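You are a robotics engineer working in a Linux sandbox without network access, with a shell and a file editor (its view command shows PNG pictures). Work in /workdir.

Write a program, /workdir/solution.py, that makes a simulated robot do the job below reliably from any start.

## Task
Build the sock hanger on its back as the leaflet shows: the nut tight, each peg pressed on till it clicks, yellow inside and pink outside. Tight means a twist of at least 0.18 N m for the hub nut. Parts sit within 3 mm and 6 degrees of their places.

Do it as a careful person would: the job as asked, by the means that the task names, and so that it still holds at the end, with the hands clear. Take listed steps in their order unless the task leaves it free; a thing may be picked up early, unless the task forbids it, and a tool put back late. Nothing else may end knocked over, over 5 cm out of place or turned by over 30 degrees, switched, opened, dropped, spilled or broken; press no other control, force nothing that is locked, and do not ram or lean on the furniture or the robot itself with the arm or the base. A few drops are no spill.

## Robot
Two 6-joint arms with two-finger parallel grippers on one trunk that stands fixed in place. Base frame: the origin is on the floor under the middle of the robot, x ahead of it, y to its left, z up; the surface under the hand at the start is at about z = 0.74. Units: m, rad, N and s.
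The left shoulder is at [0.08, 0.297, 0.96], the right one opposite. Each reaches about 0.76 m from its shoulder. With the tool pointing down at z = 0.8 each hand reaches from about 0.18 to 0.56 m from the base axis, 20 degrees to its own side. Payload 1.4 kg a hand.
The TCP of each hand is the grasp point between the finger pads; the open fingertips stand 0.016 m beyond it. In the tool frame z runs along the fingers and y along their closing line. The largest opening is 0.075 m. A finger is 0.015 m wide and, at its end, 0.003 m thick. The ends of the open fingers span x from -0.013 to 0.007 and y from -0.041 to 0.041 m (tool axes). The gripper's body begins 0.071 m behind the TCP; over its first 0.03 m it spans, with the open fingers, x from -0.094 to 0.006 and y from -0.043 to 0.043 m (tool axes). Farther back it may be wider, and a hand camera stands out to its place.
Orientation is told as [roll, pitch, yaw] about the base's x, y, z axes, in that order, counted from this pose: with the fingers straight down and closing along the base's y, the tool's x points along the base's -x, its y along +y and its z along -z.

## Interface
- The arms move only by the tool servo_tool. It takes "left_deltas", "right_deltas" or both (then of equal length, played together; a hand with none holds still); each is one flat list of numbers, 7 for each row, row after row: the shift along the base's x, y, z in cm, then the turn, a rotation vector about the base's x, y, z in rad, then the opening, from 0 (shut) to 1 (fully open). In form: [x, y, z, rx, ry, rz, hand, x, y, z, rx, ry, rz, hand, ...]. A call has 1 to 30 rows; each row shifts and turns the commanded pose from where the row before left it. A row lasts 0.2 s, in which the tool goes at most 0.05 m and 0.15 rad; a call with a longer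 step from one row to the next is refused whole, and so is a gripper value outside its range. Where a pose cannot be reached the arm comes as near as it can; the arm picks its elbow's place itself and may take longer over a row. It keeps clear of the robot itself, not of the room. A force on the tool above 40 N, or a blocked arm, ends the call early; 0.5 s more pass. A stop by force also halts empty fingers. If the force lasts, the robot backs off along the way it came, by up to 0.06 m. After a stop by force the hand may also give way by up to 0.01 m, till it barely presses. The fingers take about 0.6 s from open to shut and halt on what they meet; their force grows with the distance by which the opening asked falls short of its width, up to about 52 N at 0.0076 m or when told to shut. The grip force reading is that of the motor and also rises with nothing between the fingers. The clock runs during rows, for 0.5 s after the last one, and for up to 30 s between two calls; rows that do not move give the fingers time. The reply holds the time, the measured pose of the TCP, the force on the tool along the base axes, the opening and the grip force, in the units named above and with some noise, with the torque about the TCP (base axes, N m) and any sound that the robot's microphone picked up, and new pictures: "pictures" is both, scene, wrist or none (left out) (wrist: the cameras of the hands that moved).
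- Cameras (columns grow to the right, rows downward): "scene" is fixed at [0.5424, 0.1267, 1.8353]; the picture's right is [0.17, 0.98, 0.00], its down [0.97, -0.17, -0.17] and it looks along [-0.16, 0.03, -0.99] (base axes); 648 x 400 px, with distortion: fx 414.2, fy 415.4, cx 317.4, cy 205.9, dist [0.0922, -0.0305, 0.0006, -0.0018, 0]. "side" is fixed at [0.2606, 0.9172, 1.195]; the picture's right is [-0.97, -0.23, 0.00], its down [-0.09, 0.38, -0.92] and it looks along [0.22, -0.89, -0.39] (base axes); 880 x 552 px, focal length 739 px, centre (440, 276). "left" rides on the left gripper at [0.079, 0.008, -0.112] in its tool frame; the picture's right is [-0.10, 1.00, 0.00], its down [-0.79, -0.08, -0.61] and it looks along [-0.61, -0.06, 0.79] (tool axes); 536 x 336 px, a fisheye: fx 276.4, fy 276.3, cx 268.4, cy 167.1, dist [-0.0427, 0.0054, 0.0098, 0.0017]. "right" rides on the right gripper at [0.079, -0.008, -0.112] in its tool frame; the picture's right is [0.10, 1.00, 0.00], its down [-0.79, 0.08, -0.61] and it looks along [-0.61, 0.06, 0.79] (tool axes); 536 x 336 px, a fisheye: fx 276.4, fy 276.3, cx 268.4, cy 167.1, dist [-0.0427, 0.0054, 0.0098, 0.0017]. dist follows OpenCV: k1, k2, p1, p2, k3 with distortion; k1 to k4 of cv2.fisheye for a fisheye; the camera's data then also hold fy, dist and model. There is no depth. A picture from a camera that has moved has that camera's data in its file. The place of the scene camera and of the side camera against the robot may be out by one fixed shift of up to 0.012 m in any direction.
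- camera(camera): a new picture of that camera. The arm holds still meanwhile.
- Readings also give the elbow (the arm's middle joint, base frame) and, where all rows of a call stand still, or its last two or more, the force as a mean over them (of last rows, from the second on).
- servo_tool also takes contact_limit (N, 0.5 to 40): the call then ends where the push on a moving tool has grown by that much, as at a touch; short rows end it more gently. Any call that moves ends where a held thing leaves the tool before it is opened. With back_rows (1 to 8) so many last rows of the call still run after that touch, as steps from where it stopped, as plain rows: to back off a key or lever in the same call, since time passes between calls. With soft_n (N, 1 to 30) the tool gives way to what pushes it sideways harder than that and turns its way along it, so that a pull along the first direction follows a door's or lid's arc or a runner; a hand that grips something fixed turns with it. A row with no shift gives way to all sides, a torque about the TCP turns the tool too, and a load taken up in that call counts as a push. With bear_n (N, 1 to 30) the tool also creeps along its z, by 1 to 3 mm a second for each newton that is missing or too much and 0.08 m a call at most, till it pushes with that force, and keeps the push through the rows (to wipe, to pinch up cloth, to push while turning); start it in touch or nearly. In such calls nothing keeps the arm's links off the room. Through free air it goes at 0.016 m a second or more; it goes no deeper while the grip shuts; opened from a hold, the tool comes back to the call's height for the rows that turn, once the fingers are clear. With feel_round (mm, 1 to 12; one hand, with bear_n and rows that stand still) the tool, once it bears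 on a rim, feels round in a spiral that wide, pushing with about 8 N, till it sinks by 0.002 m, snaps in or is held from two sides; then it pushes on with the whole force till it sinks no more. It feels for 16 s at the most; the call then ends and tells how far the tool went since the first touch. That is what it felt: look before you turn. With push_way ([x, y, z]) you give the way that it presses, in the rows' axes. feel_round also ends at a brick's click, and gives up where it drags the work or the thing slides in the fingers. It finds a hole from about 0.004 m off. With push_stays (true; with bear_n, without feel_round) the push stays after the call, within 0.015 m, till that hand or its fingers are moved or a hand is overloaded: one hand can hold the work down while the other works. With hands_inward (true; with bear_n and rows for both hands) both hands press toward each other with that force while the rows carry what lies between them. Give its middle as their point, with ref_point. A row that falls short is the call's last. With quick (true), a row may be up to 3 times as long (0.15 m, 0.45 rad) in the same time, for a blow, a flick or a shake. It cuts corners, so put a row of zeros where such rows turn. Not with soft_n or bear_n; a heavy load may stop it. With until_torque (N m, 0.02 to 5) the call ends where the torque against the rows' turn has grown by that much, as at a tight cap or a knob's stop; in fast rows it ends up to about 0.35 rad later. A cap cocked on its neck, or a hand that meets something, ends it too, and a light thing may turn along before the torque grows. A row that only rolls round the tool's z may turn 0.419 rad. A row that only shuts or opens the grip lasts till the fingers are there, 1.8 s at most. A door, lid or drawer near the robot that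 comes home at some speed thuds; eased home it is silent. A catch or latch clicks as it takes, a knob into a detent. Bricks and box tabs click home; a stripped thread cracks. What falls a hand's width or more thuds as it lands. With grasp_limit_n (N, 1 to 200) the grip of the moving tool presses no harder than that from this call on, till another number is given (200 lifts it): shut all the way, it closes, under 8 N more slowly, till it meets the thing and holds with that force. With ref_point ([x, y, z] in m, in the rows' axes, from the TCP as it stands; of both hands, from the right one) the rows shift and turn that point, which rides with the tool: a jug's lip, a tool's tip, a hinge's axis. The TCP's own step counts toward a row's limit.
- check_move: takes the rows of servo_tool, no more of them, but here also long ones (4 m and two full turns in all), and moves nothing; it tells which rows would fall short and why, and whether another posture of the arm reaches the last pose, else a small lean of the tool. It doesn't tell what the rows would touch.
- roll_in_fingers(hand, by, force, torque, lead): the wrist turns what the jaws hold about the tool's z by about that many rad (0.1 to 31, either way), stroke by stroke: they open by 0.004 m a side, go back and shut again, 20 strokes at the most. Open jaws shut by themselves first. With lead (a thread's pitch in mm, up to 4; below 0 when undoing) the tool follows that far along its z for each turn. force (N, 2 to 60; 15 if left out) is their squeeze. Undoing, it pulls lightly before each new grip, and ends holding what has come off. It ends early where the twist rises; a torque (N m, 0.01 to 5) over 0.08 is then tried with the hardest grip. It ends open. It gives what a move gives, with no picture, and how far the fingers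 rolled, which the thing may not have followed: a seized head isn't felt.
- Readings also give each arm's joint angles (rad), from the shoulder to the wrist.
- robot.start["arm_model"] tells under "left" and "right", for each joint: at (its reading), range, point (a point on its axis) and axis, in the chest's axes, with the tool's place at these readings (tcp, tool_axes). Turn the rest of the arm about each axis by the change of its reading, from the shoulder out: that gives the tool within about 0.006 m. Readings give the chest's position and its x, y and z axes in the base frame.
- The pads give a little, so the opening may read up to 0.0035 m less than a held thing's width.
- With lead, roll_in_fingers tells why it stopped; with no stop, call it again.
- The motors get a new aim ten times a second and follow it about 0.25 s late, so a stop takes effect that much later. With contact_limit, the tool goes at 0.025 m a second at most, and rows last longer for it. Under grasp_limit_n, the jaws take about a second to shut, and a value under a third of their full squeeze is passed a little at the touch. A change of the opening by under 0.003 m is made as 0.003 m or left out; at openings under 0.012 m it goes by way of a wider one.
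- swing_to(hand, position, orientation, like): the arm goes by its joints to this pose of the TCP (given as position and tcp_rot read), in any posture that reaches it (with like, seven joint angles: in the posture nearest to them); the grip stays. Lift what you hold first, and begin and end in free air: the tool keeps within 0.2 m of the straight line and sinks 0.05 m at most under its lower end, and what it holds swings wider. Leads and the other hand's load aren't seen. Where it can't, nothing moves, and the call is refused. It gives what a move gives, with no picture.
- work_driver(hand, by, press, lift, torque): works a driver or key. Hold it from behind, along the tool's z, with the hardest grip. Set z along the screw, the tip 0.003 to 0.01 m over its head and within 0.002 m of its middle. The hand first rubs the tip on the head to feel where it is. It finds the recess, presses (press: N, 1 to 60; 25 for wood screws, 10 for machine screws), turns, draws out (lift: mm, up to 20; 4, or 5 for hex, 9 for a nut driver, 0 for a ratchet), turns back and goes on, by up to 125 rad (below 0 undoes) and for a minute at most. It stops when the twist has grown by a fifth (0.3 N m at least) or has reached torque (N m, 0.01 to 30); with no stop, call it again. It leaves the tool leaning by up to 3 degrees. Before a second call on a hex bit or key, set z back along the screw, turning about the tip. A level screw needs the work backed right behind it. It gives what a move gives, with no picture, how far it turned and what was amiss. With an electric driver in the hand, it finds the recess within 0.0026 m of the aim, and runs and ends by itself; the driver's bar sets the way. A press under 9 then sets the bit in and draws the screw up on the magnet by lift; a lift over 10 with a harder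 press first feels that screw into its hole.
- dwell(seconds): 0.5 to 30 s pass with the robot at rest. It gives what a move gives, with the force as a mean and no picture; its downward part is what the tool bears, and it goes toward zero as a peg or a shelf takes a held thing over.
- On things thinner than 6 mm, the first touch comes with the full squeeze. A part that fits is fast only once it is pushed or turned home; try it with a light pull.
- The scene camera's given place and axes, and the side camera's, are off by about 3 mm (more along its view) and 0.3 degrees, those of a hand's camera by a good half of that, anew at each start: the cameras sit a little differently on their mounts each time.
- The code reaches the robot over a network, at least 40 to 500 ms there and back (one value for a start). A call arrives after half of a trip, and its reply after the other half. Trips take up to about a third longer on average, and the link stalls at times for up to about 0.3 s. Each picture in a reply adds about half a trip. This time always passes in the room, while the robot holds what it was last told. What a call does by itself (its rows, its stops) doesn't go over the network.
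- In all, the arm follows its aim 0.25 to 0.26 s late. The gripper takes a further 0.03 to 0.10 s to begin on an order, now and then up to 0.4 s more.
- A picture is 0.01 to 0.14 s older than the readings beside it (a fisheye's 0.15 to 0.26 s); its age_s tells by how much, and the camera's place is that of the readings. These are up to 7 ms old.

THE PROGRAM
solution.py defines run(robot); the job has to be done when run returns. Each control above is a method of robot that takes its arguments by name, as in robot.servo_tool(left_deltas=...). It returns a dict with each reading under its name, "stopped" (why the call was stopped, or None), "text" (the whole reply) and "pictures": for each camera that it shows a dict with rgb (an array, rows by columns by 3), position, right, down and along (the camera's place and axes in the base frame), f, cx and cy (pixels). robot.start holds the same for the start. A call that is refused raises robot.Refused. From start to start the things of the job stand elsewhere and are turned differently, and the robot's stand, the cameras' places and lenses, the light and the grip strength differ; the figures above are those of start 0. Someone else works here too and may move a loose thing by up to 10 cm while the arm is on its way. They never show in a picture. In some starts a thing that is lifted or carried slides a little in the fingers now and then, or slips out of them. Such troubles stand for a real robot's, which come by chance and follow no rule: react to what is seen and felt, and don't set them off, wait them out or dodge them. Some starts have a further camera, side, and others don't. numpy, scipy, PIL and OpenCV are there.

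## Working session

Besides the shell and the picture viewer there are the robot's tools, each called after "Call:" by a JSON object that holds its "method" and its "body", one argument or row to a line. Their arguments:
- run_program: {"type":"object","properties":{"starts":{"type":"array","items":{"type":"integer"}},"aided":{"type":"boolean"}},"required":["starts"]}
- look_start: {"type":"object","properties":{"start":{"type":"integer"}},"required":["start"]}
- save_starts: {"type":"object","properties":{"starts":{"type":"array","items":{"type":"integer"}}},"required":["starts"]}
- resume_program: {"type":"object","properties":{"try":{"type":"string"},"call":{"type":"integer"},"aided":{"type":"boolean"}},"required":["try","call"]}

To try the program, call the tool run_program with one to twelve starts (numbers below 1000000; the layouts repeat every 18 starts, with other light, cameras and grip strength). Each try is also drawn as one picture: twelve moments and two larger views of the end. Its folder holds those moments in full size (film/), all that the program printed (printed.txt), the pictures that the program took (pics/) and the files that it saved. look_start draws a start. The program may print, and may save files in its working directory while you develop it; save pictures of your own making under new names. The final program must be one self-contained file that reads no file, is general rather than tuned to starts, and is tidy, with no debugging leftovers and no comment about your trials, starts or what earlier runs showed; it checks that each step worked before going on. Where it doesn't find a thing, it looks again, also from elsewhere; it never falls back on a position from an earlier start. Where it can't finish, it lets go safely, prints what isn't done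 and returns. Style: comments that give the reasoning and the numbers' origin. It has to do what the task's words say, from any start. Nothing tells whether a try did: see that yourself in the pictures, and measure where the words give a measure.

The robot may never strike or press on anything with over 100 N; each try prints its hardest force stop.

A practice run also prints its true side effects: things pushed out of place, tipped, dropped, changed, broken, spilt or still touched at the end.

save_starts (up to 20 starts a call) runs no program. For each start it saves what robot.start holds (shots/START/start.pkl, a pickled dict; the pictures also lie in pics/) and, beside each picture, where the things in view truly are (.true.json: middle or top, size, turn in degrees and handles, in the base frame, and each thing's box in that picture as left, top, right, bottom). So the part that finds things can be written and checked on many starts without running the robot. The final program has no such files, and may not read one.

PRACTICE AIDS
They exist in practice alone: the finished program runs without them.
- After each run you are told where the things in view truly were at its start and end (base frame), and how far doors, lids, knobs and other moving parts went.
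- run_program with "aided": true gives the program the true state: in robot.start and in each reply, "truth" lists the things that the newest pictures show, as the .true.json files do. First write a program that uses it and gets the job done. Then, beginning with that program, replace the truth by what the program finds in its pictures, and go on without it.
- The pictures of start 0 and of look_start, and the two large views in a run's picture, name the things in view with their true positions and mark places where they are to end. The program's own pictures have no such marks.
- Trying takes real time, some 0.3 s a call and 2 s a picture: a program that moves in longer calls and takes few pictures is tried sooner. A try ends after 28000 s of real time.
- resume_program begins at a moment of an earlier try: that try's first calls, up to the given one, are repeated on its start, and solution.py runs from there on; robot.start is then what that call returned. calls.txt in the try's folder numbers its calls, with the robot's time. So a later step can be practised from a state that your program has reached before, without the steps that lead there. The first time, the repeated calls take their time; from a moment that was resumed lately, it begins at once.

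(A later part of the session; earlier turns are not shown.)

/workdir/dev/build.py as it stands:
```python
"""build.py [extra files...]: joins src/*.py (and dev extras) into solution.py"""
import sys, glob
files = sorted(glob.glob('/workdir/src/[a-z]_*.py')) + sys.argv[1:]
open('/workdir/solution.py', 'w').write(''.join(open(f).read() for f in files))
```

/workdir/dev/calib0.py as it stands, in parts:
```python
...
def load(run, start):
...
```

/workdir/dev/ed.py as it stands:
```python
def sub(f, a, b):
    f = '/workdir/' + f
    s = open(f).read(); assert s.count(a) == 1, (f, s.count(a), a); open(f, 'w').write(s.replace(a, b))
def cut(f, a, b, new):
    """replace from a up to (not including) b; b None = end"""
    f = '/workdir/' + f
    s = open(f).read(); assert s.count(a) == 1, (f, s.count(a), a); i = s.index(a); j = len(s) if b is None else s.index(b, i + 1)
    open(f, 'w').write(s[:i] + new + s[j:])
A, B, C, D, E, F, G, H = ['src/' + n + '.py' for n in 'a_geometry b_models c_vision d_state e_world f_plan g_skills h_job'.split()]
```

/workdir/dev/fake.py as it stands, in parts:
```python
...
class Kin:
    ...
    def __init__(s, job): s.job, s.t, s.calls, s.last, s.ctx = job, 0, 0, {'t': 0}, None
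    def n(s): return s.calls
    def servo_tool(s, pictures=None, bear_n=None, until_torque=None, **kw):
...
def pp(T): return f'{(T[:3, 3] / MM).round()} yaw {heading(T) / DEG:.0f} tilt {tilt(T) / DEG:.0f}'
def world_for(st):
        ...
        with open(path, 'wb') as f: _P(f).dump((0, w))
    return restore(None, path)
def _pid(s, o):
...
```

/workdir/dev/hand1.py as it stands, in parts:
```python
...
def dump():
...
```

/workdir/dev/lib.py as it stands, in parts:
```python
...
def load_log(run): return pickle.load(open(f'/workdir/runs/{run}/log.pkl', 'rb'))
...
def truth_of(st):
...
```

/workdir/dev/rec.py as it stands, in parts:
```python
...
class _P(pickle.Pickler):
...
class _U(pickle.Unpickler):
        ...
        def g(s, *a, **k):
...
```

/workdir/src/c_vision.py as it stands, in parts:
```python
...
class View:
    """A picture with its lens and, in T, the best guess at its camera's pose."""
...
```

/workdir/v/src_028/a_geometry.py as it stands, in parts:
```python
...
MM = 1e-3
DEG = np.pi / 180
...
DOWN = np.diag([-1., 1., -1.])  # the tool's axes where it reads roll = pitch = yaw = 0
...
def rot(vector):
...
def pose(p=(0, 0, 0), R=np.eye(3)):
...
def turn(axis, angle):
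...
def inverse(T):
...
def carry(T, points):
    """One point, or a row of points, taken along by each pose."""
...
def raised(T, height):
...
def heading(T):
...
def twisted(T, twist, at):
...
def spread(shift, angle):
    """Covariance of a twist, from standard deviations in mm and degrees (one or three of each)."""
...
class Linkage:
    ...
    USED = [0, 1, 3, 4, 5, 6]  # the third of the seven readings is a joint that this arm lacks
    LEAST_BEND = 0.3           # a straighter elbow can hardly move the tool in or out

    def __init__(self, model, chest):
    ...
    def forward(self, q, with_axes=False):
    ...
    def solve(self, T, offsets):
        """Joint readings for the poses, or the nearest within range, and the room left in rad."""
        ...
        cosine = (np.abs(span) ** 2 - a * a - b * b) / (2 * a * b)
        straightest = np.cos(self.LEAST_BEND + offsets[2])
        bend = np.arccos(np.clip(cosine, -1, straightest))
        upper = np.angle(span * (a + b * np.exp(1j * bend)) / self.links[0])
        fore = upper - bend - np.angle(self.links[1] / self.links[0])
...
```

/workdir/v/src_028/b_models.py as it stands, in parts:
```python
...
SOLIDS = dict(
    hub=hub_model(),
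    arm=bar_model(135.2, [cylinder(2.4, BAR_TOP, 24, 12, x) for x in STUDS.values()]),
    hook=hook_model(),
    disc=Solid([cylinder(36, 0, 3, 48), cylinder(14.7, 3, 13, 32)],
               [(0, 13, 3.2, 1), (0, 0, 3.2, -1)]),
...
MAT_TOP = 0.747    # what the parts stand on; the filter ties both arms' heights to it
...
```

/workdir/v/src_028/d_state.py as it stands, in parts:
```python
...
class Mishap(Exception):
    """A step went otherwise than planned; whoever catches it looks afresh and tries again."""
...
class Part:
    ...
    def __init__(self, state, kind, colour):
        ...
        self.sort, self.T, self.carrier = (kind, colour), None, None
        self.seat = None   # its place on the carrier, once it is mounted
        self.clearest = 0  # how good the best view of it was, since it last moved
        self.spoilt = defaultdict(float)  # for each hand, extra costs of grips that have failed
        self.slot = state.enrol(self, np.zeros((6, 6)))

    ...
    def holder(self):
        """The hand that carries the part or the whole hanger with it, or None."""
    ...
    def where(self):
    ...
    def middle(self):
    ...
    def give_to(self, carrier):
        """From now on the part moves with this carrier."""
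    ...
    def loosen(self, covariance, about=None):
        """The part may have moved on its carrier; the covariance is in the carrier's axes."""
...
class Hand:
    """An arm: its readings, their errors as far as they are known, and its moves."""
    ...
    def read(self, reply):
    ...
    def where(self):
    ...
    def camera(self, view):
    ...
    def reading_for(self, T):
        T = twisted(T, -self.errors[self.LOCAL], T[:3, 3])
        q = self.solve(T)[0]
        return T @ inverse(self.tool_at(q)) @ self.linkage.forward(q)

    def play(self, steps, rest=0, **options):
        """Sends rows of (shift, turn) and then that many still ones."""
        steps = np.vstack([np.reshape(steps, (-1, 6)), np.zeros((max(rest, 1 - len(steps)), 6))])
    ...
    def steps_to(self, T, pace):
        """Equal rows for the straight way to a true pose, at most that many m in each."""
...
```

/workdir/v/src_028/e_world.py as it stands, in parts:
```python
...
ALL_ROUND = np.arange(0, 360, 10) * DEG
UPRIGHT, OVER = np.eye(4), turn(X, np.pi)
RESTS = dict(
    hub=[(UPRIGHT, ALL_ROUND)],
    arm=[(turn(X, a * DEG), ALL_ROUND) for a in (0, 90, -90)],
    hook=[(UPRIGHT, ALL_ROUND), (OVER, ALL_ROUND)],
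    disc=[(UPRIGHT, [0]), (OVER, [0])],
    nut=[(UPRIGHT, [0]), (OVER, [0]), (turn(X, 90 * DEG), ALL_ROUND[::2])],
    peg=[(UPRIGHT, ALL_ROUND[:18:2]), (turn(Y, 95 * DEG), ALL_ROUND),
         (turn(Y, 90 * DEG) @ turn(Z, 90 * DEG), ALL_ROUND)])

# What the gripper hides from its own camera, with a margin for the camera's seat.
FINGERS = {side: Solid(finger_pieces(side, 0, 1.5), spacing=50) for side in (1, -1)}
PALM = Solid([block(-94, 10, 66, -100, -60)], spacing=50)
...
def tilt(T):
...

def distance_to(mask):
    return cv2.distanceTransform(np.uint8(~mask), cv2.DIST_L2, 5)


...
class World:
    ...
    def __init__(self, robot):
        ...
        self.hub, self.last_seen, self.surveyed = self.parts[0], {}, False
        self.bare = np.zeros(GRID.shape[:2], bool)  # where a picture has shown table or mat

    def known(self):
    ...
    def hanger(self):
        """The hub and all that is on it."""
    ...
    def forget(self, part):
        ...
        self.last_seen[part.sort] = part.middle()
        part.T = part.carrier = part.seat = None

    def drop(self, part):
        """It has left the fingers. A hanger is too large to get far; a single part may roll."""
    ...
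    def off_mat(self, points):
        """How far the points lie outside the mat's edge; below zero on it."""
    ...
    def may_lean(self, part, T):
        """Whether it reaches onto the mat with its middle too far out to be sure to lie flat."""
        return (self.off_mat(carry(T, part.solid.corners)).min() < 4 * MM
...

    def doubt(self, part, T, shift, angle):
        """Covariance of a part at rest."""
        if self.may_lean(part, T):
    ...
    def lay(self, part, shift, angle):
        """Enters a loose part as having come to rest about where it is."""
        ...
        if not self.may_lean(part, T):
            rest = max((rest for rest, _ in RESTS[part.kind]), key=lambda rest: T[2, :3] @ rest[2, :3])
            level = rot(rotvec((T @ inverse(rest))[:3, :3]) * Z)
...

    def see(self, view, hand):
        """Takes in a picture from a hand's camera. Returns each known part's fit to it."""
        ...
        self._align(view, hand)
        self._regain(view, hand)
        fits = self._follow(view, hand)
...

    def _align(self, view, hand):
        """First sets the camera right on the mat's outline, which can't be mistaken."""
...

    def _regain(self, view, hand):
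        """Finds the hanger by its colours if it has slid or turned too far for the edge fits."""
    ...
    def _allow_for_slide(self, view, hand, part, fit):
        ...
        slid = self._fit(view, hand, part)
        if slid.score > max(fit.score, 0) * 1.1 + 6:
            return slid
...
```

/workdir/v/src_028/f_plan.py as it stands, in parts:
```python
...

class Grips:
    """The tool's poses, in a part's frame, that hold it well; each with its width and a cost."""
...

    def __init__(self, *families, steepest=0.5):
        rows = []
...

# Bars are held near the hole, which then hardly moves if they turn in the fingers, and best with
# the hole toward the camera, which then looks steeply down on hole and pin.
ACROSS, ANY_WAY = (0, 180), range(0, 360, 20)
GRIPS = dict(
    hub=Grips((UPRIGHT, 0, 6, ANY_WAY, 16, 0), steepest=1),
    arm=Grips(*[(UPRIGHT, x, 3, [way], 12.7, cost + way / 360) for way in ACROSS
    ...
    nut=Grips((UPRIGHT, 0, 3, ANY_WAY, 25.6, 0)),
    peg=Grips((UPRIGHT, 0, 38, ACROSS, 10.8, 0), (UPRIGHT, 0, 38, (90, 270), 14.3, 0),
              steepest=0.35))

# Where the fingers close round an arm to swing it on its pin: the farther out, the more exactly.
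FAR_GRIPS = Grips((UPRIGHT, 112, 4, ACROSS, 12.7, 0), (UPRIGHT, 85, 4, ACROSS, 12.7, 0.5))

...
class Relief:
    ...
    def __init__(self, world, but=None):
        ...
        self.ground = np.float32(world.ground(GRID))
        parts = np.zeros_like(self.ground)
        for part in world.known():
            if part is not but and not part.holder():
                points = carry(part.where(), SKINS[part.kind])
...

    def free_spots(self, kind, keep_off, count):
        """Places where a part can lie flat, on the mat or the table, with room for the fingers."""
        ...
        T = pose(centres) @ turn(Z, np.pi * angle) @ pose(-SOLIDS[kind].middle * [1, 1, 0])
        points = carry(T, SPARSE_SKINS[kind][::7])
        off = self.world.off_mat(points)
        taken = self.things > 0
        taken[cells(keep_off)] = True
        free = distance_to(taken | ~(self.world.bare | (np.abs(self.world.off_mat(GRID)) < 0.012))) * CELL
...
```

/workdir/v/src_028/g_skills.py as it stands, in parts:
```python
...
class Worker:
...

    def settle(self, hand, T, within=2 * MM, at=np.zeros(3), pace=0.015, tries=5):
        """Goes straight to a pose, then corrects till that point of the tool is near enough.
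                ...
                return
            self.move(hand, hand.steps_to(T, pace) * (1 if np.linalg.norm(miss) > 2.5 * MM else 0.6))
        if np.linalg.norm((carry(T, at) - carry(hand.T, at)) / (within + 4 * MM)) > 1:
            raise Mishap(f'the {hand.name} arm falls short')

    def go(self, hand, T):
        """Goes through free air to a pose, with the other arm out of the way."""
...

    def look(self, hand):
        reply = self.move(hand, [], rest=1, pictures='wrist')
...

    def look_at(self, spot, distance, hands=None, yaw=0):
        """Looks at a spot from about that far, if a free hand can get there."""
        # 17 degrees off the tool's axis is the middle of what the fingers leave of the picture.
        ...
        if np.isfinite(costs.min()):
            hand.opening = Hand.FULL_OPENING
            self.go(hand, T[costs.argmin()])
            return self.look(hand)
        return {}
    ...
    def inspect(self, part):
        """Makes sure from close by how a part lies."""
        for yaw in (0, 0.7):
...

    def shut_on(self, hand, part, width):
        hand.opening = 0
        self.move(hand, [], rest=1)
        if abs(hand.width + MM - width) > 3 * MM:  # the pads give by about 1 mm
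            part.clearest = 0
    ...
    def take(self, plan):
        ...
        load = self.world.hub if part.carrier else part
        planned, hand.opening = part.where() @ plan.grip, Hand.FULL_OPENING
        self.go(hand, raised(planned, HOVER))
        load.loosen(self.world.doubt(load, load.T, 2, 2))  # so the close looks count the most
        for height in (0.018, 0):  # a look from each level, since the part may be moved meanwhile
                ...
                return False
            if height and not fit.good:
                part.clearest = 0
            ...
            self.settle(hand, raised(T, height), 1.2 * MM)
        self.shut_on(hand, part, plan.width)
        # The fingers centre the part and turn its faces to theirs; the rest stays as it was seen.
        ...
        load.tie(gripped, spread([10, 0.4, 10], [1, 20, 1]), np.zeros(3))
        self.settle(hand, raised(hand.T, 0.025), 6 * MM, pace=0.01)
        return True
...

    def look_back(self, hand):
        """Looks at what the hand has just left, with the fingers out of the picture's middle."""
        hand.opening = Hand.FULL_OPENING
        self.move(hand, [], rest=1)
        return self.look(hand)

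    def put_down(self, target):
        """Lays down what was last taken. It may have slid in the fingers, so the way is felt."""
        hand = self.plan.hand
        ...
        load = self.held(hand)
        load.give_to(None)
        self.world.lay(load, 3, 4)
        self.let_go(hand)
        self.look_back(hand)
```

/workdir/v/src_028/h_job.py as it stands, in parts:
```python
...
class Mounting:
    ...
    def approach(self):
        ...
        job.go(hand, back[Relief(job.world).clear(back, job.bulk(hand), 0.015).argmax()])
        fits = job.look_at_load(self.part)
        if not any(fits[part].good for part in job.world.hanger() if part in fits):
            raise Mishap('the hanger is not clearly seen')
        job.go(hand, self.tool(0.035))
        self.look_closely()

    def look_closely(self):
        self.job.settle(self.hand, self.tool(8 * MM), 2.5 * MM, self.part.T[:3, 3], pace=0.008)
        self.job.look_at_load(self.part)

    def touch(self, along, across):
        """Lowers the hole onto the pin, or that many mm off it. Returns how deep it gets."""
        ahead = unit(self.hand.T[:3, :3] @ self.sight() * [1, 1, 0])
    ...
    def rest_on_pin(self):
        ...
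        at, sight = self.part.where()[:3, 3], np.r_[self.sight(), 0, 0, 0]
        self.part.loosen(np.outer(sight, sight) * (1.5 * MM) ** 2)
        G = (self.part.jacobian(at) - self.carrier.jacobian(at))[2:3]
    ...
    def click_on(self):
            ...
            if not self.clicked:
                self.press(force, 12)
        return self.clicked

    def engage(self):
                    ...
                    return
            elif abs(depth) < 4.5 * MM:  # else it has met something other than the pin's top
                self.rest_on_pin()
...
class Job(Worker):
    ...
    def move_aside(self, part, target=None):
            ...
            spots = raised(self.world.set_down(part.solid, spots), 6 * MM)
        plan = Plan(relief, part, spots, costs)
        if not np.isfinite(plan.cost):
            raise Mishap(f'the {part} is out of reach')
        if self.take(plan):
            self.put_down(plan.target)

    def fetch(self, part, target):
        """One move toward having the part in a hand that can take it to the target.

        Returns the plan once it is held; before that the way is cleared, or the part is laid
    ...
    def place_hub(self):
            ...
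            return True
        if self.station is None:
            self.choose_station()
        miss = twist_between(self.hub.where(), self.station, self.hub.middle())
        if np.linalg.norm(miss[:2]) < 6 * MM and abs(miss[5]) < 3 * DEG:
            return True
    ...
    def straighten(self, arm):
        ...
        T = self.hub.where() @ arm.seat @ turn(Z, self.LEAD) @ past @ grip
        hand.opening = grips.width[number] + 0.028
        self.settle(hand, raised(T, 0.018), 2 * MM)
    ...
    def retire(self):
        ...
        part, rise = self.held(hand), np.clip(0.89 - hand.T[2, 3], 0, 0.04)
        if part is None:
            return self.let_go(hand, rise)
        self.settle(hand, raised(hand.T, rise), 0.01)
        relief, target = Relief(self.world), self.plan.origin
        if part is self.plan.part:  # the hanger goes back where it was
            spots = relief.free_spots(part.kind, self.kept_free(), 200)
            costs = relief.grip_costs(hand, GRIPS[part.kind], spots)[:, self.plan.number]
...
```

```bash
cd /workdir/dev; cat > z.py <<'EOF'
from ed import *
sub(A, "    LEAST_BEND = 0.3           # a straighter elbow can hardly move the tool in or out\n",
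 "    # A straighter elbow can hardly move the tool in or out, and its friction reads as a great force.\n    LEAST_BEND = 0.5\n")
cut(A, "        straightest = np.cos(self.LEAST_BEND", "        upper =", """        straightest = np.cos(self.LEAST_BEND + offsets[2])
        bend = np.arccos(np.clip(cosine, -1, straightest + 0.04))  # a little is left for corrections
""")
cut(D, "        T = twisted(T, -self.errors[self.LOCAL], T[:3, 3])\n", "\n    def play", """        return self.linkage.forward(self.solve(twisted(T, -self.errors[self.LOCAL], T[:3, 3]))[0])
""")
cut(D, "        self.seat = None   # its place", "        self.spoilt", """        self.seat = None      # its place on the carrier, once it is mounted
        self.clearest = 0     # how good the best view of it was, since it last moved
        self.strayed = False  # whether it has come to where it is by a fall or a push
""")

# world
sub(E, "def distance_to(mask):", '''def rest_of(part):
    """The way of lying that is nearest to a loose part's pose."""
    return max((rest for rest, _ in RESTS[part.kind]), key=lambda rest: part.T[2, :3] @ rest[2, :3])


def distance_to(mask):''')
sub(E, "        self.bare = np.zeros(", "        self.pins = np.zeros((0, 3))                # the pegs' holders, which stay on the mat\n        self.bare = np.zeros(")
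sub(E, "        part.T = part.carrier = part.seat = None\n", "        part.T = part.carrier = part.seat = None\n        part.strayed = self.surveyed\n")
cut(E, '        """Whether it reaches onto the mat with', "\n    def doubt", '''        """Whether it may be propped on the mat's edge or, having strayed, on anything else."""
        points = carry(T, part.solid.points)
        if part.strayed:
            props = np.vstack([self.pins] + [carry(other.where(), other.solid.points) for other
                                             in self.known() if other is not part and not other.holder()])
            if cKDTree(props[:, :2]).query(points[:, :2])[0].min() < 5 * MM:
                return True
        return (self.off_mat(points).min() < 4 * MM
                and self.off_mat(carry(T, part.solid.middle)) > -8 * MM)
''')
cut(E, "            rest = max((rest for rest, _ in RESTS[part.kind]), key=lambda rest: T[2, :3]", "            level =", "            rest = rest_of(part)\n")
cut(E, "    def see(self, view, hand):", "        self._regain(view, hand)", '''    def align(self, view, hand):
        """Sets a hand's camera right on the mat's outline, which can't be mistaken.

        Returns False if the outline is elsewhere, as when the arm has not yet come to rest.
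        """
        view.T, before = hand.camera(view), self.state.P
        for _ in range(2):  # the second time from close by, where the model is linear
            self.state.P = before
            fit = self._fit(view, hand, self.mat)
            if fit.support > 0.3:
                self._learn(view, hand, self.mat, fit)
        return fit.seen < 0.25 or fit.support > 0.2

    def see(self, view, hand):
        """Takes in an aligned picture from a hand's camera. Returns the known parts' fits to it."""
''')
cut(E, "    def _align(self, view, hand):", "    def _regain", "")
sub(E, "        if slid.score > max(fit.score, 0) * 1.1 + 6:", "        if slid.score > max(fit.score, 0) * 1.1 + 6 and slid.twist[2] < 1.5 * MM:  # not upward")

# plan
sub(F, "class Grips:", '''# What the fingers pass through as they open.
FINGER_SWEEP = np.vstack([(FINGER_POINTS + Y * opening / 2) * [1, side, 1]
                          for opening in (0.025, 0.05, Hand.FULL_OPENING) for side in (1, -1)])


class Grips:''')
cut(F, "    def __init__(self, *families, steepest=0.5):", "\n\n# Bars are held", '''    def __init__(self, *families, fit=(-0.5, 0.5)):
        rows = []
        for frame, x, z, headings, width, cost in families:
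            for lean in self.LEANS:
                # The fingertip is 14 mm wide; its lower corner is to reach down to z.
                tip = pose([0, 0, (z + 7 * abs(np.sin(lean))) * MM], rot(lean * Y) @ DOWN)
                rows += [(frame @ pose(x * MM * X) @ T @ tip @ pose(-16 * MM * Z), width * MM, cost)
                         for T in turn(Z, np.array(headings) * DEG)]
        self.T, self.width, self.cost = map(np.array, zip(*rows))
        # The wrist is soft: a tool that leans by 30 degrees skates off what it presses down on.
        # Such grips serve to fetch a part, but not to mount it.
        leans = np.arctan2(self.T[:, 2, 0], -self.T[:, 2, 2])
        self.unfit = np.where((fit[0] < leans) & (leans < fit[1]), 0, np.inf)
''')
sub(F, "16, 0), steepest=1),", "16, 0), fit=(-1, 1)),")
cut(F, "    peg=Grips((UPRIGHT", "\n# Where the fingers close", '''    # A peg's foot shows well below the fingers only if the tool leans toward the camera's side.
    # A fallen peg is taken aslant, so that the tool leans the other way once the peg stands.
    peg=Grips((UPRIGHT, 0, 38, ACROSS, 10.8, 0), (UPRIGHT, 0, 38, (90, 270), 14.3, 0),
              (pose(38 * MM * Z) @ inverse(ON_EDGE), 0, -4.5, ACROSS, 10.8, 0),
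              (pose(38 * MM * Z) @ inverse(ON_FACE), 0, -3.5, ACROSS, 15, 0), fit=(-0.35, -0.1)))
''')
sub(E, "UPRIGHT, OVER = np.eye(4), turn(X, np.pi)\n", "UPRIGHT, OVER = np.eye(4), turn(X, np.pi)\nON_EDGE, ON_FACE = turn(Y, 95 * DEG), turn(Y, 90 * DEG) @ turn(Z, 90 * DEG)\n")
cut(E, "    peg=[(UPRIGHT, ALL_ROUND[:18:2]), (turn(Y, 95", "\n# What the gripper", "    peg=[(UPRIGHT, ALL_ROUND[:18:2]), (ON_EDGE, ALL_ROUND), (ON_FACE, ALL_ROUND)])\n")
sub(F, "        parts = np.zeros_like(self.ground)\n", "        parts = np.zeros_like(self.ground)\n        parts[cells(world.pins)] = MAT_TOP + 0.01\n")
cut(F, "    def free_spots(self, kind, keep_off, count):", "        points = carry(T, SPARSE_SKINS[kind][::7])", '''    def free_spots(self, kind, keep_off, count, rest=UPRIGHT):
        """Places where a part can lie flat, on the mat or the table, with room for the fingers."""
        x, y, angle = np.random.default_rng(1).uniform(-1, 1, (3, 12000))
        centres = self.world.mat.T[:3, 3] + np.c_[0.2 * x - 0.06, 0.4 * y, 0 * x]
        T = pose(centres) @ turn(Z, np.pi * angle) @ rest @ pose(-SOLIDS[kind].middle)
''')
sub(F, "        taken = self.things > 0\n", "        taken = (self.things > 0) | (widened(self.things, 0.012) > MAT_TOP + 0.05)\n")

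# skills
sub(G, """            self.move(hand, hand.steps_to(T, pace) * (1 if np.linalg.norm(miss) > 2.5 * MM else 0.6))
""", """            self.move(hand, hand.steps_to(T, pace) * (1 if np.linalg.norm(miss) > 2.5 * MM else 0.6))
            # On the way down through free air the force reads 3 N at most.
            if miss[2] < 0 and hand.force[2] > 9 and not self.held(hand):
                raise Mishap('the fingers have come down on something')
""")
sub(G, "at=np.zeros(3), pace=0.015, tries=5)", "at=np.zeros(3), pace=0.008, tries=5)")
cut(G, "    def look(self, hand):", "\n    def look_at", '''    def above(self, T, least):
        """The pose raised by at least that much, and till the fingers can open without touching."""
        T = raised(T, least + np.arange(0, 0.08, 0.005))
        return T[Relief(self.world).clear(T, FINGER_SWEEP, 0.008).argmax()]

    def set_fingers(self, hand, opening):
        hand.opening = opening
        self.move(hand, [], rest=1)

    def open_wide(self, hand):
        """Takes the fingers out of the picture's middle, having first risen clear of the pegs."""
        if hand.opening < Hand.FULL_OPENING:
            self.settle(hand, self.above(hand.T, 0), 4 * MM)
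            self.set_fingers(hand, Hand.FULL_OPENING)

    def look(self, hand):
        for _ in range(3):
            view = View(self.move(hand, [], rest=1, pictures='wrist')['pictures'][hand.name])
            if self.world.align(view, hand):
                break
        return self.world.see(view, hand)
''')
sub(G, """            hand.opening = Hand.FULL_OPENING
            self.go(hand, T[costs.argmin()])""", """            self.open_wide(hand)
            self.go(hand, T[costs.argmin()])""")
sub(G, """        hand.opening = 0
        self.move(hand, [], rest=1)
""", """        self.set_fingers(hand, 0)
""")
sub(G, """        planned, hand.opening = part.where() @ plan.grip, Hand.FULL_OPENING
        self.go(hand, raised(planned, HOVER))
""", """        planned = part.where() @ plan.grip
        self.open_wide(hand)
        self.go(hand, self.above(planned, HOVER))
""")
cut(G, "            if height and not fit.good:", "        self.shut_on(hand, part, plan.width)", """            if height:
                if not fit.good:
                    part.clearest = 0
                    raise Mishap(f'the {part} is not clearly seen')
                self.set_fingers(hand, plan.width + Grips.ROOM)
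            self.settle(hand, raised(T, height), 1.2 * MM)
""")
sub(G, "        self.settle(hand, raised(hand.T, 0.025), 6 * MM, pace=0.01)", "        self.settle(hand, raised(hand.T, 0.025), 6 * MM)")
cut(G, "    def look_back(self, hand):", "\n    def put_down", '''    def look_back(self, hand):
        """Looks at what the hand has just left."""
        self.open_wide(hand)
        return self.look(hand)
''')
sub(G, "        load.give_to(None)\n", "        load.give_to(None)\n        load.strayed = False\n")

# job
cut(H, "        fits = job.look_at_load(self.part)\n", "\n    def touch", '''        job.look_at_load(self.part)
        job.go(hand, self.tool(0.035))
        self.look_closely()

    def look_closely(self):
        self.job.settle(self.hand, self.tool(8 * MM), 2.5 * MM, self.part.T[:3, 3])
        fits = self.job.look_at_load(self.part)
        if not any(fits[part].support > 0.35 for part in self.job.world.hanger() if part in fits):
            raise Mishap('the hanger is not clearly seen')
''')
sub(H, """        self.part.loosen(np.outer(sight, sight) * (1.5 * MM) ** 2)""", """        self.part.loosen(np.outer(sight, sight) * max(1.5 * MM, abs(self.depth())) ** 2)""")
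sub(H, "            elif abs(depth) < 4.5 * MM:", "            elif -0.01 < depth < 4.5 * MM:")
sub(H, """                self.press(force, 12)
""", """                self.press(force, 12)
                self.part.loosen(spread([0.5, 0.1, 1.5], [0.2, 1, 0.2]), np.zeros(3))
""")
cut(H, "        plan = Plan(relief, part, spots, costs)\n", "        if not np.isfinite(plan.cost):\n            raise Mishap(f'the {part} is out", """        plan = Plan(relief, part, spots, costs)
        if not np.isfinite(plan.cost) or (tilt(part.T) > 1 and self.world.may_lean(part, part.T)):
            # That can't be done in one grip, so it is first laid flat where a second can do it.
            stops = relief.free_spots(part.kind, self.kept_free(), 70, rest_of(part))
            onward = [relief.grip_costs(hand, grips, stops) + grips.cost
                      + (relief.grip_costs(hand, grips, spots) + costs[:, None]).min(0, initial=np.inf)
                      for hand in self.hands]
            plan = Plan(relief, part, stops, np.min(onward, (0, 2)))
""")
sub(H, """        if self.station is None:
            self.choose_station()
""", """        if self.station is None:
            self.choose_station()
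            self.world.pins = np.array([peg.T[:3, 3] for peg in self.loose('peg')])
""")
sub(H, """        hand.opening = Hand.FULL_OPENING
        self.go(hand, raised(arm.where() @ grip, 0.03))
""", """        self.open_wide(hand)
        self.go(hand, self.above(arm.where() @ grip, 0.03))
""")
cut(H, "        hand.opening = grips.width[number] + 0.028", "        self.let_go(hand)\n        arm.T", """        self.set_fingers(hand, grips.width[number] + 0.028)
        self.settle(hand, raised(T, 0.018), 2 * MM)
        self.settle(hand, T, 1.2 * MM)
        self.set_fingers(hand, grips.width[number] + 2 * MM)
""")
cut(H, "        if part is None:\n            return self.let_go(hand, rise)", "        relief, target = Relief(self.world), self.plan.origin", """        if part is None and hand.opening == 0:
            return self.let_go(hand, rise)
        self.settle(hand, raised(hand.T, rise), 0.01)
        if part is None:
            return
""")
sub(H, "            spots = relief.free_spots(part.kind, self.kept_free(), 200)", "            spots = relief.free_spots(part.kind, self.kept_free(), 200, rest_of(part.kind, target))")
sub(H, "70, rest_of(part))", "70, rest_of(part.kind, part.T))")
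sub(E, "            rest = rest_of(part)\n", "            rest = rest_of(part.kind, T)\n")
cut(E, "def rest_of(part):", "\n\ndef distance_to", '''def rest_of(kind, T):
    """The way of lying that is nearest to this pose."""
    return max((rest for rest, _ in RESTS[kind]), key=lambda rest: T[2, :3] @ rest[2, :3])
''')
EOF
python z.py; sed -i "s/^    return restore(None, path)/    w = restore(None, path); w.pins = np.zeros((0, 3))\n    for p in w.parts + [w.mat]: p.strayed = False\n    return w/" fake.py
(python fake.py 0 1 2 3 4 5 6 7 8 > /tmp/f1.txt 2>&1 &  python fake.py 9 10 11 12 13 14 15 16 17 > /tmp/f2.txt 2>&1; wait); cat /tmp/f1.txt /tmp/f2.txt | cut -c1-250
```

```text
  take red nut left cost -9.9 at [445.  36. 777.] yaw -60 tilt 0 lean 9 w 26 to [445.  36. 777.] yaw -150 tilt 0
  take red nut left cost -9.9 at [445.  36. 777.] yaw -150 tilt 0 lean 9 w 26 to [445.  36. 777.] yaw 120 tilt 0
0 mat x 0.46 [] sim 1026 calls 508 cpu 36 {'look': 130, 'aside arm': 1, 'take': 21, 'mount': 15, 'aside arm+': 1, 'aside disc+': 1, 'stroke': 16, 'angle': 3.5, 'straightened': 4}
   (short left -0.083 [ 0.41 -0.04  0.86] [0.75 1.09 0.65 1.31 1.52 0.03] ['<lambda>', 'engage', 'engage', 'approach', 'go', 'move'] )
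  take red nut right cost -9.7 at [444. -87. 777.] yaw -130 tilt 0 lean 9 w 26 to [444. -87. 777.] yaw -40 tilt 0
   (short left -0.07 [ 0.41 -0.04  0.86] [0.75 1.08 0.66 1.3  1.52 0.03] ['<lambda>', 'engage', 'engage', 'approach', 'go', 'move'] )
  take red nut right cost -9.7 at [444. -87. 777.] yaw -40 tilt 0 lean 9 w 26 to [444. -87. 777.] yaw 50 tilt 0
1 mat x 0.46 [] sim 991 calls 484 cpu 36 {'look': 124, 'take': 19, 'mount': 15, 'aside nut+': 1, 'stroke': 16, 'angle': 3.5, 'straightened': 4}
2 mat x 0.41 [] sim 981 calls 476 cpu 34 {'look': 121, 'take': 18, 'mount': 15, 'aside hook+': 1, 'aside disc+': 1, 'stroke': 16, 'angle': 3.5, 'straightened': 4}
3 mat x 0.36 [] sim 974 calls 471 cpu 33 {'look': 118, 'take': 17, 'mount': 15, 'aside nut+': 1, 'stroke': 16, 'angle': 3.5, 'straightened': 4}
  take teal hook right cost 9.2 at [ 605. -200.  747.] yaw -89 tilt 0 lean 26 w 12 to [405. -66. 747.] yaw -46 tilt 0
  take red nut left cost -15.2 at [498.  99. 777.] yaw -40 tilt 0 lean 9 w 26 to [497. 100. 777.] yaw 140 tilt 0
   (short right -0.069 [0.46 0.05 0.86] [ 0.73  1.08  0.66  1.11  1.54 -0.12] ['<lambda>', 'engage', 'engage', 'approach', 'go', 'move'] )
  take red nut left cost -3.4 at [498. 100. 777.] yaw 140 tilt 0 lean 17 w 26 to [497. 100. 777.] yaw -130 tilt 0
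   (short right -0.069 [0.46 0.05 0.86] [ 0.73  1.08  0.66  1.11  1.54 -0.12] ['<lambda>', 'engage', 'engage', 'approach', 'go', 'move'] )
   (short right -0.07 [0.42 0.02 0.89] [ 0.73  1.01  0.66  1.33  1.55 -0.12] ['<lambda>', 'engage', 'engage', 'approach', 'go', 'move'] )
  take red nut left cost -20.9 at [497. 100. 777.] yaw -130 tilt 0 lean 0 w 26 to [497. 100. 777.] yaw 50 tilt 0
   (short right -0.07 [0.42 0.02 0.89] [ 0.73  1.01  0.66  1.33  1.55 -0.13] ['<lambda>', 'engage', 'engage', 'approach', 'go', 'move'] )
4 mat x 0.51 [] sim 1148 calls 556 cpu 48 {'look': 142, 'take': 25, 'aside arm+': 3, 'mount': 15, 'aside hook+': 1, 'aside disc+': 1, 'aside nut+': 1, 'stroke': 16, 'angle': 3.5, 'straightened': 4}
  take teal hook right cost 9.2 at [ 610. -195.  747.] yaw -89 tilt 0 lean 26 w 12 to [454. -23. 747.] yaw -57 tilt 0
   (short right -0.086 [0.45 0.05 0.86] [ 0.72  1.09  0.65  1.16  1.54 -0.05] ['<lambda>', 'engage', 'engage', 'approach', 'go', 'move'] )
  take red nut left cost -9.4 at [502. 106. 777.] yaw -40 tilt 0 lean 17 w 26 to [502. 105. 777.] yaw -130 tilt 0
   (short right -0.086 [0.45 0.05 0.86] [ 0.72  1.09  0.65  1.16  1.55 -0.05] ['<lambda>', 'engage', 'engage', 'approach', 'go', 'move'] )
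  take red nut left cost -15.7 at [502. 106. 777.] yaw -130 tilt 0 lean 0 w 26 to [502. 105. 777.] yaw 50 tilt 0
   (short right -0.087 [0.42 0.01 0.89] [ 0.72  1.02  0.65  1.37  1.55 -0.06] ['<lambda>', 'engage', 'engage', 'approach', 'go', 'move'] )
  take red nut left cost -3.6 at [502. 106. 777.] yaw 50 tilt 0 lean 17 w 26 to [502. 105. 777.] yaw 140 tilt 0
5 mat x 0.52 [] sim 1085 calls 530 cpu 41 {'take': 23, 'look': 135, 'mount': 15, 'aside arm+': 2, 'aside disc': 1, 'aside hook+': 1, 'stroke': 16, 'angle': 3.5, 'straightened': 4}
6 mat x 0.42 [] sim 958 calls 459 cpu 30 {'look': 115, 'take': 16, 'mount': 15, 'stroke': 16, 'angle': 3.5, 'straightened': 4}
   (short left -0.08 [ 0.42 -0.1   0.86] [0.84 1.08 0.65 1.11 1.59 0.06] ['<lambda>', 'engage', 'engage', 'approach', 'go', 'move'] )
  take red nut right cost -3.7 at [ 457. -138.  777.] yaw -70 tilt 0 lean 9 w 26 to [ 457. -138.  777.] yaw 20 tilt 0
   (short left -0.08 [ 0.42 -0.1   0.86] [0.84 1.08 0.65 1.11 1.59 0.06] ['<lambda>', 'engage', 'engage', 'approach', 'go', 'move'] )
   (short left -0.08 [ 0.38 -0.06  0.89] [0.84 1.01 0.65 1.33 1.58 0.06] ['<lambda>', 'engage', 'engage', 'approach', 'go', 'move'] )
  take red nut right cost -9.8 at [ 457. -138.  777.] yaw 20 tilt 0 lean 9 w 26 to [ 457. -138.  777.] yaw 110 tilt 0
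   (short left -0.08 [ 0.38 -0.06  0.89] [0.84 1.01 0.65 1.33 1.58 0.06] ['<lambda>', 'engage', 'engage', 'approach', 'go', 'move'] )
7 mat x 0.47 [] sim 1033 calls 509 cpu 40 {'look': 130, 'take': 21, 'mount': 15, 'aside arm+': 1, 'aside disc+': 1, 'aside nut+': 1, 'stroke': 16, 'angle': 3.5, 'straightened': 4}
007_start8 | 24s | 15 | shift | [0.55 9.65 0.5 ] | MISSING hanger hub [0.469, -0.157, 0.766] | MISSING hanger arm [0.347, 0.087, 0.759] | MISSING hanger arm [0.424, 0.125, 0.759] | MISSING hanger arm [0.424, -0.225, 0.759] | MISSING hanger hook [0.55
   (short left -0.022 [ 0.43 -0.04  0.82] [ 0.75  1.13  0.72  1.15  1.58 -0.04] ['<lambda>', 'engage', 'engage', 'approach', 'go', 'move'] )
8 mat x 0.46 ceback (most recent call last):
  File "/workdir/dev/fake.py", line 110, in trial
    try: undone = job.build(); job.leave()
                  ~~~~~~~~~^^
  File "/workdir/src/h_job.py", line 481, in build
    if not step():
           ~~~~^^
  File "/workdir/src/h_job.py", line 466, in <lambda>
    ('press on the yellow pegs', lambda: self.mount_next('peg', 'yellow')),
                                         ~~~~~~~~~~~~~~~^^^^^^^^^^^^^^^^^
  File "/workdir/src/h_job.py", line 348, in mount_next
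    cost, part, carrier, seat = min(self.share_out(kind, colour), key=lambda pair: (
                                    ~~~~~~~~~~~~~~^^^^^^^^^^^^^^
  File "/workdir/src/h_job.py", line 329, in share_out
    table = np.minimum((picks[:, None] + mounts).min((2, 3)),
                        ~~~~~~~~~~~~~~~^~~~~~~~
ValueError: operands could not be broadcast together with shapes (0,1) (1,2,104) 
 sim 811 calls 383 cpu 15 {'look': 93, 'take': 13, 'mount': 11, 'aside nut+': 1, 'stroke': 16, 'angle': 3.5, 'straightened': 4}
9 mat x 0.37 [] sim 964 calls 466 cpu 29 {'look': 118, 'take': 17, 'mount': 15, 'aside arm+': 1, 'stroke': 16, 'angle': 3.5, 'straightened': 4}
10 mat x 0.41 [] sim 993 calls 479 cpu 35 {'look': 121, 'take': 18, 'mount': 15, 'aside arm+': 1, 'aside nut+': 1, 'stroke': 16, 'angle': 3.5, 'straightened': 4}
11 mat x 0.42 [] sim 1079 calls 506 cpu 37 {'look': 127, 'take': 20, 'aside arm+': 3, 'mount': 15, 'aside hook': 1, 'stroke': 16, 'angle': 3.5, 'straightened': 4}
  take red nut right cost -9.8 at [445. -30. 777.] yaw 130 tilt 0 lean 17 w 26 to [445. -29. 777.] yaw -140 tilt 0
12 mat x 0.46 [] sim 1055 calls 505 cpu 38 {'look': 127, 'take': 20, 'aside arm+': 1, 'mount': 15, 'aside hook': 1, 'aside nut+': 1, 'stroke': 16, 'angle': 3.5, 'straightened': 4}
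   (short left -0.08 [ 0.33 -0.08  0.82] [0.94 1.17 0.65 1.32 1.57 0.15] ['<lambda>', 'engage', 'engage', 'approach', 'go', 'move'] )
13 mat x 0.35 [] sim 978 calls 477 cpu 35 {'look': 121, 'aside arm': 1, 'take': 18, 'mount': 15, 'aside nut+': 1, 'stroke': 16, 'angle': 3.5, 'straightened': 4}
14 mat x 0.42 [] sim 948 calls 455 cpu 27 {'look': 115, 'take': 16, 'mount': 15, 'stroke': 16, 'angle': 3.5, 'straightened': 4}
15 mat x 0.42 [] sim 953 calls 467 cpu 31 {'look': 118, 'take': 17, 'mount': 15, 'aside arm+': 1, 'stroke': 16, 'angle': 3.5, 'straightened': 4}
16 mat x 0.36 [] sim 967 calls 467 cpu 32 {'look': 118, 'take': 17, 'mount': 15, 'aside hook': 1, 'stroke': 16, 'angle': 3.5, 'straightened': 4}
  take red nut right cost -9.8 at [434. -27. 777.] yaw -170 tilt 0 lean 9 w 26 to [434. -27. 777.] yaw -79 tilt 0
17 mat x 0.45 [] sim 954 calls 463 cpu 32 {'look': 118, 'take': 17, 'mount': 15, 'stroke': 16, 'angle': 3.5, 'straightened': 4}
```

```bash
cd /workdir/dev; cat t_survey.py | head -40; python t_peg.py 028 | tail -20; python - <<'EOF'
from lib import *
log = load_log('028_start12')
for k in range(486, 506):
    r = log[k][2]
    print(k, r.get('left_joint angles'), r.get('left_wrist_force'), (r.get('stopped') or '')[:30])
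EOF
```

```text
from lib import *
def survey(run, show=False):
    st = int(run.split('start')[1]); log = load_log(run); w = World(Fake(unpack(log[0][2]))); ims = []
    t0 = time.time()
    for name, kw, r in log[1:]:
        r = unpack(r)
        if 'scene' in r['pictures']: v = View(r['pictures']['scene']); assert w.find_mat(v); w.note_bare_ground(v); continue
        for h in w.hands:
            if h.name + '_deltas' in kw: h.read(r)
            if h.name in r['pictures']:
                v = View(r['pictures'][h.name]); fits = w.see(v, h)
                if show:
                    ims.append(overlay(w, v, h, 1.5)[:380]); print(h.name, ' '.join(f'{p.kind}:{f.seen:.1f}/{f.support:.2f}' for p, f in fits.items() if f.seen > 0))
    tr = truth_of(st); out = []; d = []
    for t in tr:
        c = [p for p in w.known() if (p.kind, p.colour) == kind_of(t)]
        p = min(c, key=lambda p: np.linalg.norm(p.middle() - t['centre']), default=None)
        if p is None or np.linalg.norm(p.middle() - t['centre']) > 0.03: out.append(f"MISSING {t['name']} {t['centre']}"); continue
        d.append((p, t, (p.middle() - t['centre']) / MM))
    m = np.median([x[2] for x in d], 0)
    for p, t, e in d:
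        dy = wrap(heading(p.where()) - heading(pose_of(t))) / DEG
        if p.kind == 'peg': dy = wrap(2 * dy * DEG) / 2 / DEG
        if p.kind in ('disc', 'nut'): dy = 0
        dt = tilt(p.where()) / DEG - t['tilt']
        if np.abs(e - m).max() > 3.5 or abs(dy) > (8 if p.kind == 'peg' else 3) or abs(dt) > 4: out.append(f"{p} d={e - m} yaw {dy:.0f} tilt {tilt(p.where()) / DEG:.0f}/{t['tilt']}")
    out += [f'FALSE {p} {p.middle()}' for p in w.known() if p not in [x[0] for x in d]]
    print(run, f'{time.time() - t0:.0f}s', len(w.known()), 'shift', m, *out, sep=' | ')
    if show: sheet(ims, 2)
    return w
if __name__ == '__main__':
    for run in sys.argv[1:]: survey(run if 'start' in run else '007_start' + run, len(sys.argv) == 2)
(-17, '11') n 14 ok 2 sup 0.51 min 0.22 rel rms xy 0.8 z 1.1 presses [3, 3] ['0:597:gers', '0:631:gers', '12:755:gers', '12:879:gers', '12:899:gers', '12:920:gers', '12:944:gers', '12:966:gers', '12:986:gers', '15:657:gers', '15:719:gers', '15:758:gers']
(-17, '14') n 2 ok 1 sup 0.53 min 0.38 rel rms xy 1.2 z 0.8 presses [3] ['13:723:gers']
(0, '11') n 13 ok 4 sup 0.69 min 0.15 rel rms xy 1.4 z 1.5 presses [3, 3, 3, 3] ['13:496:o on', '13:787:o on', '13:860:gers', '13:906:gers', '13:929:gers', '13:946:gers', '13:996:gers', '13:1068:gers', '13:1086:gers']
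(0, '14') n 13 ok 11 sup 0.68 min 0.33 rel rms xy 1.1 z 1.5 presses [3, 3, 3, 3, 3, 3, 3, 3, 3, 4, 4] ['11:700:gers', '13:742:gers']
(9, '11') n 17 ok 17 sup 0.80 min 0.49 rel rms xy 0.9 z 1.3 presses [3, 3, 3, 3, 3, 3, 3, 3, 3, 3, 3, 3, 4, 4, 4, 4, 4] []
(9, '14') n 26 ok 25 sup 0.69 min 0.36 rel rms xy 1.3 z 1.2 presses [3, 3, 3, 3, 3, 3, 3, 3, 3, 3, 3, 3, 3, 3, 3, 3, 3, 3, 3, 3, 3, 3, 4, 5, 6] ['13:477:gers']
(17, '11') n 5 ok 5 sup 0.80 min 0.66 rel rms xy 1.3 z 1.1 presses [3, 3, 4, 4, 5] []
(17, '14') n 20 ok 20 sup 0.74 min 0.64 rel rms xy 1.1 z 1.5 presses [3, 3, 3, 3, 3, 3, 3, 3, 3, 3, 3, 3, 3, 3, 4, 4, 4, 4, 5, 5] []
486 [0.71, 1.115, 0.0, 0.52, 1.204, 1.831, 1.665] [4.1, -4.4, -1.0] stopped in row 2 (left hand): 
487 [0.712, 1.11, 0.0, 0.527, 1.197, 1.831, 1.667] [-24.1, 22.2, -10.0] 
488 [0.71, 1.112, 0.0, 0.529, 1.206, 1.831, 1.667] [5.7, -5.0, 0.5] stopped in row 2 (left hand): 
489 [0.71, 1.115, 0.0, 0.518, 1.199, 1.831, 1.667] [-6.3, 5.8, -1.3] 
490 [0.712, 1.107, 0.0, 0.543, 1.187, 1.831, 1.667] [4.8, -4.3, 0.9] stopped in row 2 (left hand): 
491 [0.712, 1.115, 0.0, 0.525, 1.196, 1.831, 1.667] [-5.8, 4.6, -1.1] 
492 [0.712, 1.107, 0.0, 0.517, 1.215, 1.831, 1.667] [-3.5, 3.2, -4.9] stopped in row 2 (left hand): 
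493 [0.712, 1.079, 0.0, 0.552, 1.187, 1.831, 1.665] [-6.8, 6.4, -0.1] 
494 [0.71, 1.075, 0.0, 0.522, 1.211, 1.831, 1.665] [-30.0, 26.8, -14.4] 
495 [0.817, 0.616, 0.0, 1.197, 0.974, 1.815, 0.787] [2.9, -3.2, 0.6] 
496 [0.817, 0.616, 0.0, 1.196, 0.969, 1.815, 0.789] [2.2, -3.2, 1.5] 
497 [0.609, 0.785, 0.0, 1.368, 0.86, 1.557, 1.649] [-0.9, 0.9, 1.0] 
498 [0.609, 0.785, 0.0, 1.368, 0.86, 1.557, 1.649] [-1.5, 1.7, 0.2] 
499 [0.602, 1.035, 0.0, 0.949, 1.11, 1.536, 1.639] [-8.0, 6.3, 12.0] 
500 [0.6, 1.04, 0.0, 0.948, 1.098, 1.536, 1.63] [-3.0, 5.0, 24.8] 
501 [0.6, 1.061, 0.0, 0.925, 1.107, 1.538, 1.628] [-9.3, 9.5, 32.3] 
502 [0.604, 1.058, 0.0, 0.946, 1.08, 1.546, 1.63] [-12.5, 11.9, 34.4] 
503 [0.602, 1.033, 0.0, 0.955, 1.129, 1.522, 1.614] [-2.5, 1.9, 12.6] stopped in row 2 (left hand): 
504 [0.602, 1.031, 0.0, 0.962, 1.131, 1.501, 1.613] [-5.3, 4.7, 13.3] 
505 [0.6, 1.031, 0.0, 0.827, 1.204, 1.541, 1.623] [-6.4, 5.1, 0.4] 
```

```bash
cd /workdir/dev; sed -i 's/fits = w.see(v, h)/w.align(v, h); fits = w.see(v, h)/' t_survey.py; rm ../v/world_8.pkl
cat > chaos.py <<'EOF'

# Dev: lets parts fall on purpose, to practise the recovery.
CHAOS = dict(p=0.5, kinds=('peg',), most=4)
def PREP(job):
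    w = job.world
    if not hasattr(w, 'pins'):
        w.pins = np.array([p.T[:3, 3] for p in job.loose('peg')])
        for p in w.parts + [w.mat]: p.strayed = False; p.spoilt.clear()
_move = Worker.move
_chaos = dict(rng=None, n=0, last=None)
def _move2(s, hand, steps, rest=0, **options):
    part, c = s.held(hand), _chaos
    c['rng'] = c['rng'] or np.random.default_rng(int(abs(sum(s.robot.start['left_position'])) * 1e4))
    if part and part.kind in CHAOS['kinds'] and len(steps) > 5 and c['n'] < CHAOS['most'] and c['last'] is not s.plan:
        c['last'] = s.plan
        if c['rng'].random() < CHAOS['p'] and not getattr(part, 'fell', 0):
            k = c['rng'].integers(0, len(steps) - 2); c['n'] += 1; part.fell = 1
            rows = np.c_[steps[:, :3] * 100, steps[:, 3:], np.zeros(len(steps))]
            rows[k:k + 3, 6] = (hand.width + 0.005) / 0.075
            rows = rows[:k + 4][-30:] if k + 4 <= 30 else None
            if rows is not None:
                hand.read(s.robot.servo_tool(**{hand.name + '_deltas': rows.ravel().tolist()}))
                print('CHAOS', s.robot.n(), part, hand.T[:3, 3]); steps = steps[k + 4:]
    return _move(s, hand, steps, rest, **options)
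Worker.move = _move2
EOF
python fake.py 8 | tail -3 | cut -c1-250; python build.py rec.py main3.py chaos.py; ls ../runs/028_start0/snap | sort -n | tr '\n' ' '
```

```text
Trying again, since the red nut is out of reach.
Trying again, since the red nut is out of reach.
8 mat x 0.46 ['put on the nut', 'tighten the nut', 'press on the yellow pegs', 'press on the pink pegs', 'look the hanger over'] sim 219 calls 117 cpu 21 {'look': 43, 'take': 7, 'mount': 6, 'aside nut+': 10}
20.pkl 38.pkl 54.pkl 82.pkl 109.pkl 136.pkl 154.pkl 182.pkl 216.pkl 250.pkl 280.pkl 476.pkl 497.pkl 529.pkl 559.pkl 597.pkl 631.pkl 655.pkl 691.pkl 720.pkl 751.pkl 790.pkl 808.pkl 853.pkl 
```

```bash
cd /workdir/dev; cat > z.py <<'EOF'
from fake import *
w = world_for(8); print(w.mat.T[:3, 3], heading(w.mat.T) / DEG)
for p in w.known(): print(p, pp(p.where()), w.may_lean(p, p.T))
print([t for t in truth_of(8) if 'nut' in t['name']])
nut = [p for p in w.known() if p.kind == 'nut'][0]; r = Relief(w, nut); g = GRIPS['nut']
for h in w.hands:
    T = nut.where() @ g.T; room = np.minimum(h.solve(T)[1], h.solve(raised(T, .05))[1]); print(h.name, room.max(), np.isfinite(reach_cost(h, T)).sum(), np.isfinite(r.pick_costs(h, nut)).sum())
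EOF
python z.py | grep -v "peg\|arm "; grep "take red nut" ../runs/028_start8/trace.txt
```

```text
[ 0.46 -0.06  0.75] 0.25194596662667934
teal hub [ 470. -164.  747.] yaw -2 tilt 0 False
teal hook [ 556. -256.  747.] yaw -89 tilt 0 False
white disc [554. 160. 747.] yaw 1 tilt 0 False
red nut [436. 370. 756.] yaw 35 tilt 109 True
[{'name': 'hub nut', 'centre': [0.443, 0.367, 0.75], 'size': [0.026, 0.026, 0.014], 'yaw': -17.0, 'tilt': 36, 'foot_top_z': [0.735, 0.766], 'box': [421, 129, 435, 148]}]
left 0.3126397614856813 2 0
right -0.4086063269876594 0 0
[193 t398] take red nut left cost 2.0 at [441.94 358.45 743.47] yaw 0 tilt 35 lean 17 w 26 to [514.97 331.36 747.  ] yaw -123 tilt 0
[206 t426] take red nut left cost 1.3 at [514.01 332.02 747.  ] yaw -122 tilt 0 lean 26 w 26 to [449.3  -76.19 776.52] yaw -131 tilt 0
[597 t1199] take red nut right cost -9.7 at [462.88 -74.17 776.14] yaw -124 tilt 0 lean 17 w 26 to [447.51 -76.09 776.19] yaw -40 tilt 0
[736 t1437] take red nut right cost -9.8 at [446.97 -76.49 776.17] yaw -40 tilt 0 lean 9 w 26 to [447.24 -75.74 776.15] yaw 50 tilt 0
```

```bash
cd /workdir/dev; cat > z.py <<'EOF'
from ed import *
cut(G, '        """Makes sure from close by how a part lies."""', "\n    def shut_on", '''        """Makes sure from close by how a part lies, each time from another side."""
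        for _ in range(2):
            if part.T is not None and part.clearest < 0.8 / self.CLOSE_LOOK:
                self.look_at(part.middle(), self.CLOSE_LOOK, yaw=(0, 0.7, -0.7)[part.inspections % 3])
                part.inspections += 1
''')
sub(D, "        self.strayed = False ", "        self.inspections = 0\n        self.strayed = False ")
sub(H, """            raise Mishap(f'the {part} is out of reach')""", """            part.clearest = 0  # it may lie otherwise than it seems
            raise Mishap(f'the {part} is out of reach')""")
EOF
python z.py; sed -i 's/p.strayed = False/p.strayed = False; p.inspections = 0/' fake.py chaos.py
python - <<'EOF'
from fake import *
w = world_for(8); nut = [p for p in w.known() if p.kind == 'nut'][0]; nut.T = pose([.442, .3585, .7435]) @ turn(X, -35 * DEG); w.lay(nut, 1, 1)
with open('/workdir/v/world_8.pkl', 'wb') as f: _P(f).dump((0, w))
EOF
python fake.py 8 | tail -1 | cut -c1-250; python build.py rec.py main3.py chaos.py
```

```text
Traceback (most recent call last):
  File "<stdin>", line 3, in <module>
NameError: name '_P' is not defined
Traceback (most recent call last):
  File "/workdir/dev/fake.py", line 117, in <module>
    for st in sys.argv[1:]: trial(int(st), len(sys.argv) == 2, eval(os.environ.get('FAIL', '()')))
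                            ~~~~~^^^^^^^^^^^^^^^^^^^^^^^^^^^^^^^^^^^^^^^^^^^^^^^^^^^^^^^^^^^^^^^^^
  File "/workdir/dev/fake.py", line 61, in trial
    w = world_for(st)
  File "/workdir/dev/fake.py", line 53, in world_for
    w = restore(None, path); w.pins = np.zeros((0, 3))
  File "rec.py", line 30, in restore
    u = _U(open(path, 'rb')); u.robot = robot; t, obj = u.load()
                                                        ~~~~~~^^
EOFError: Ran out of input
```

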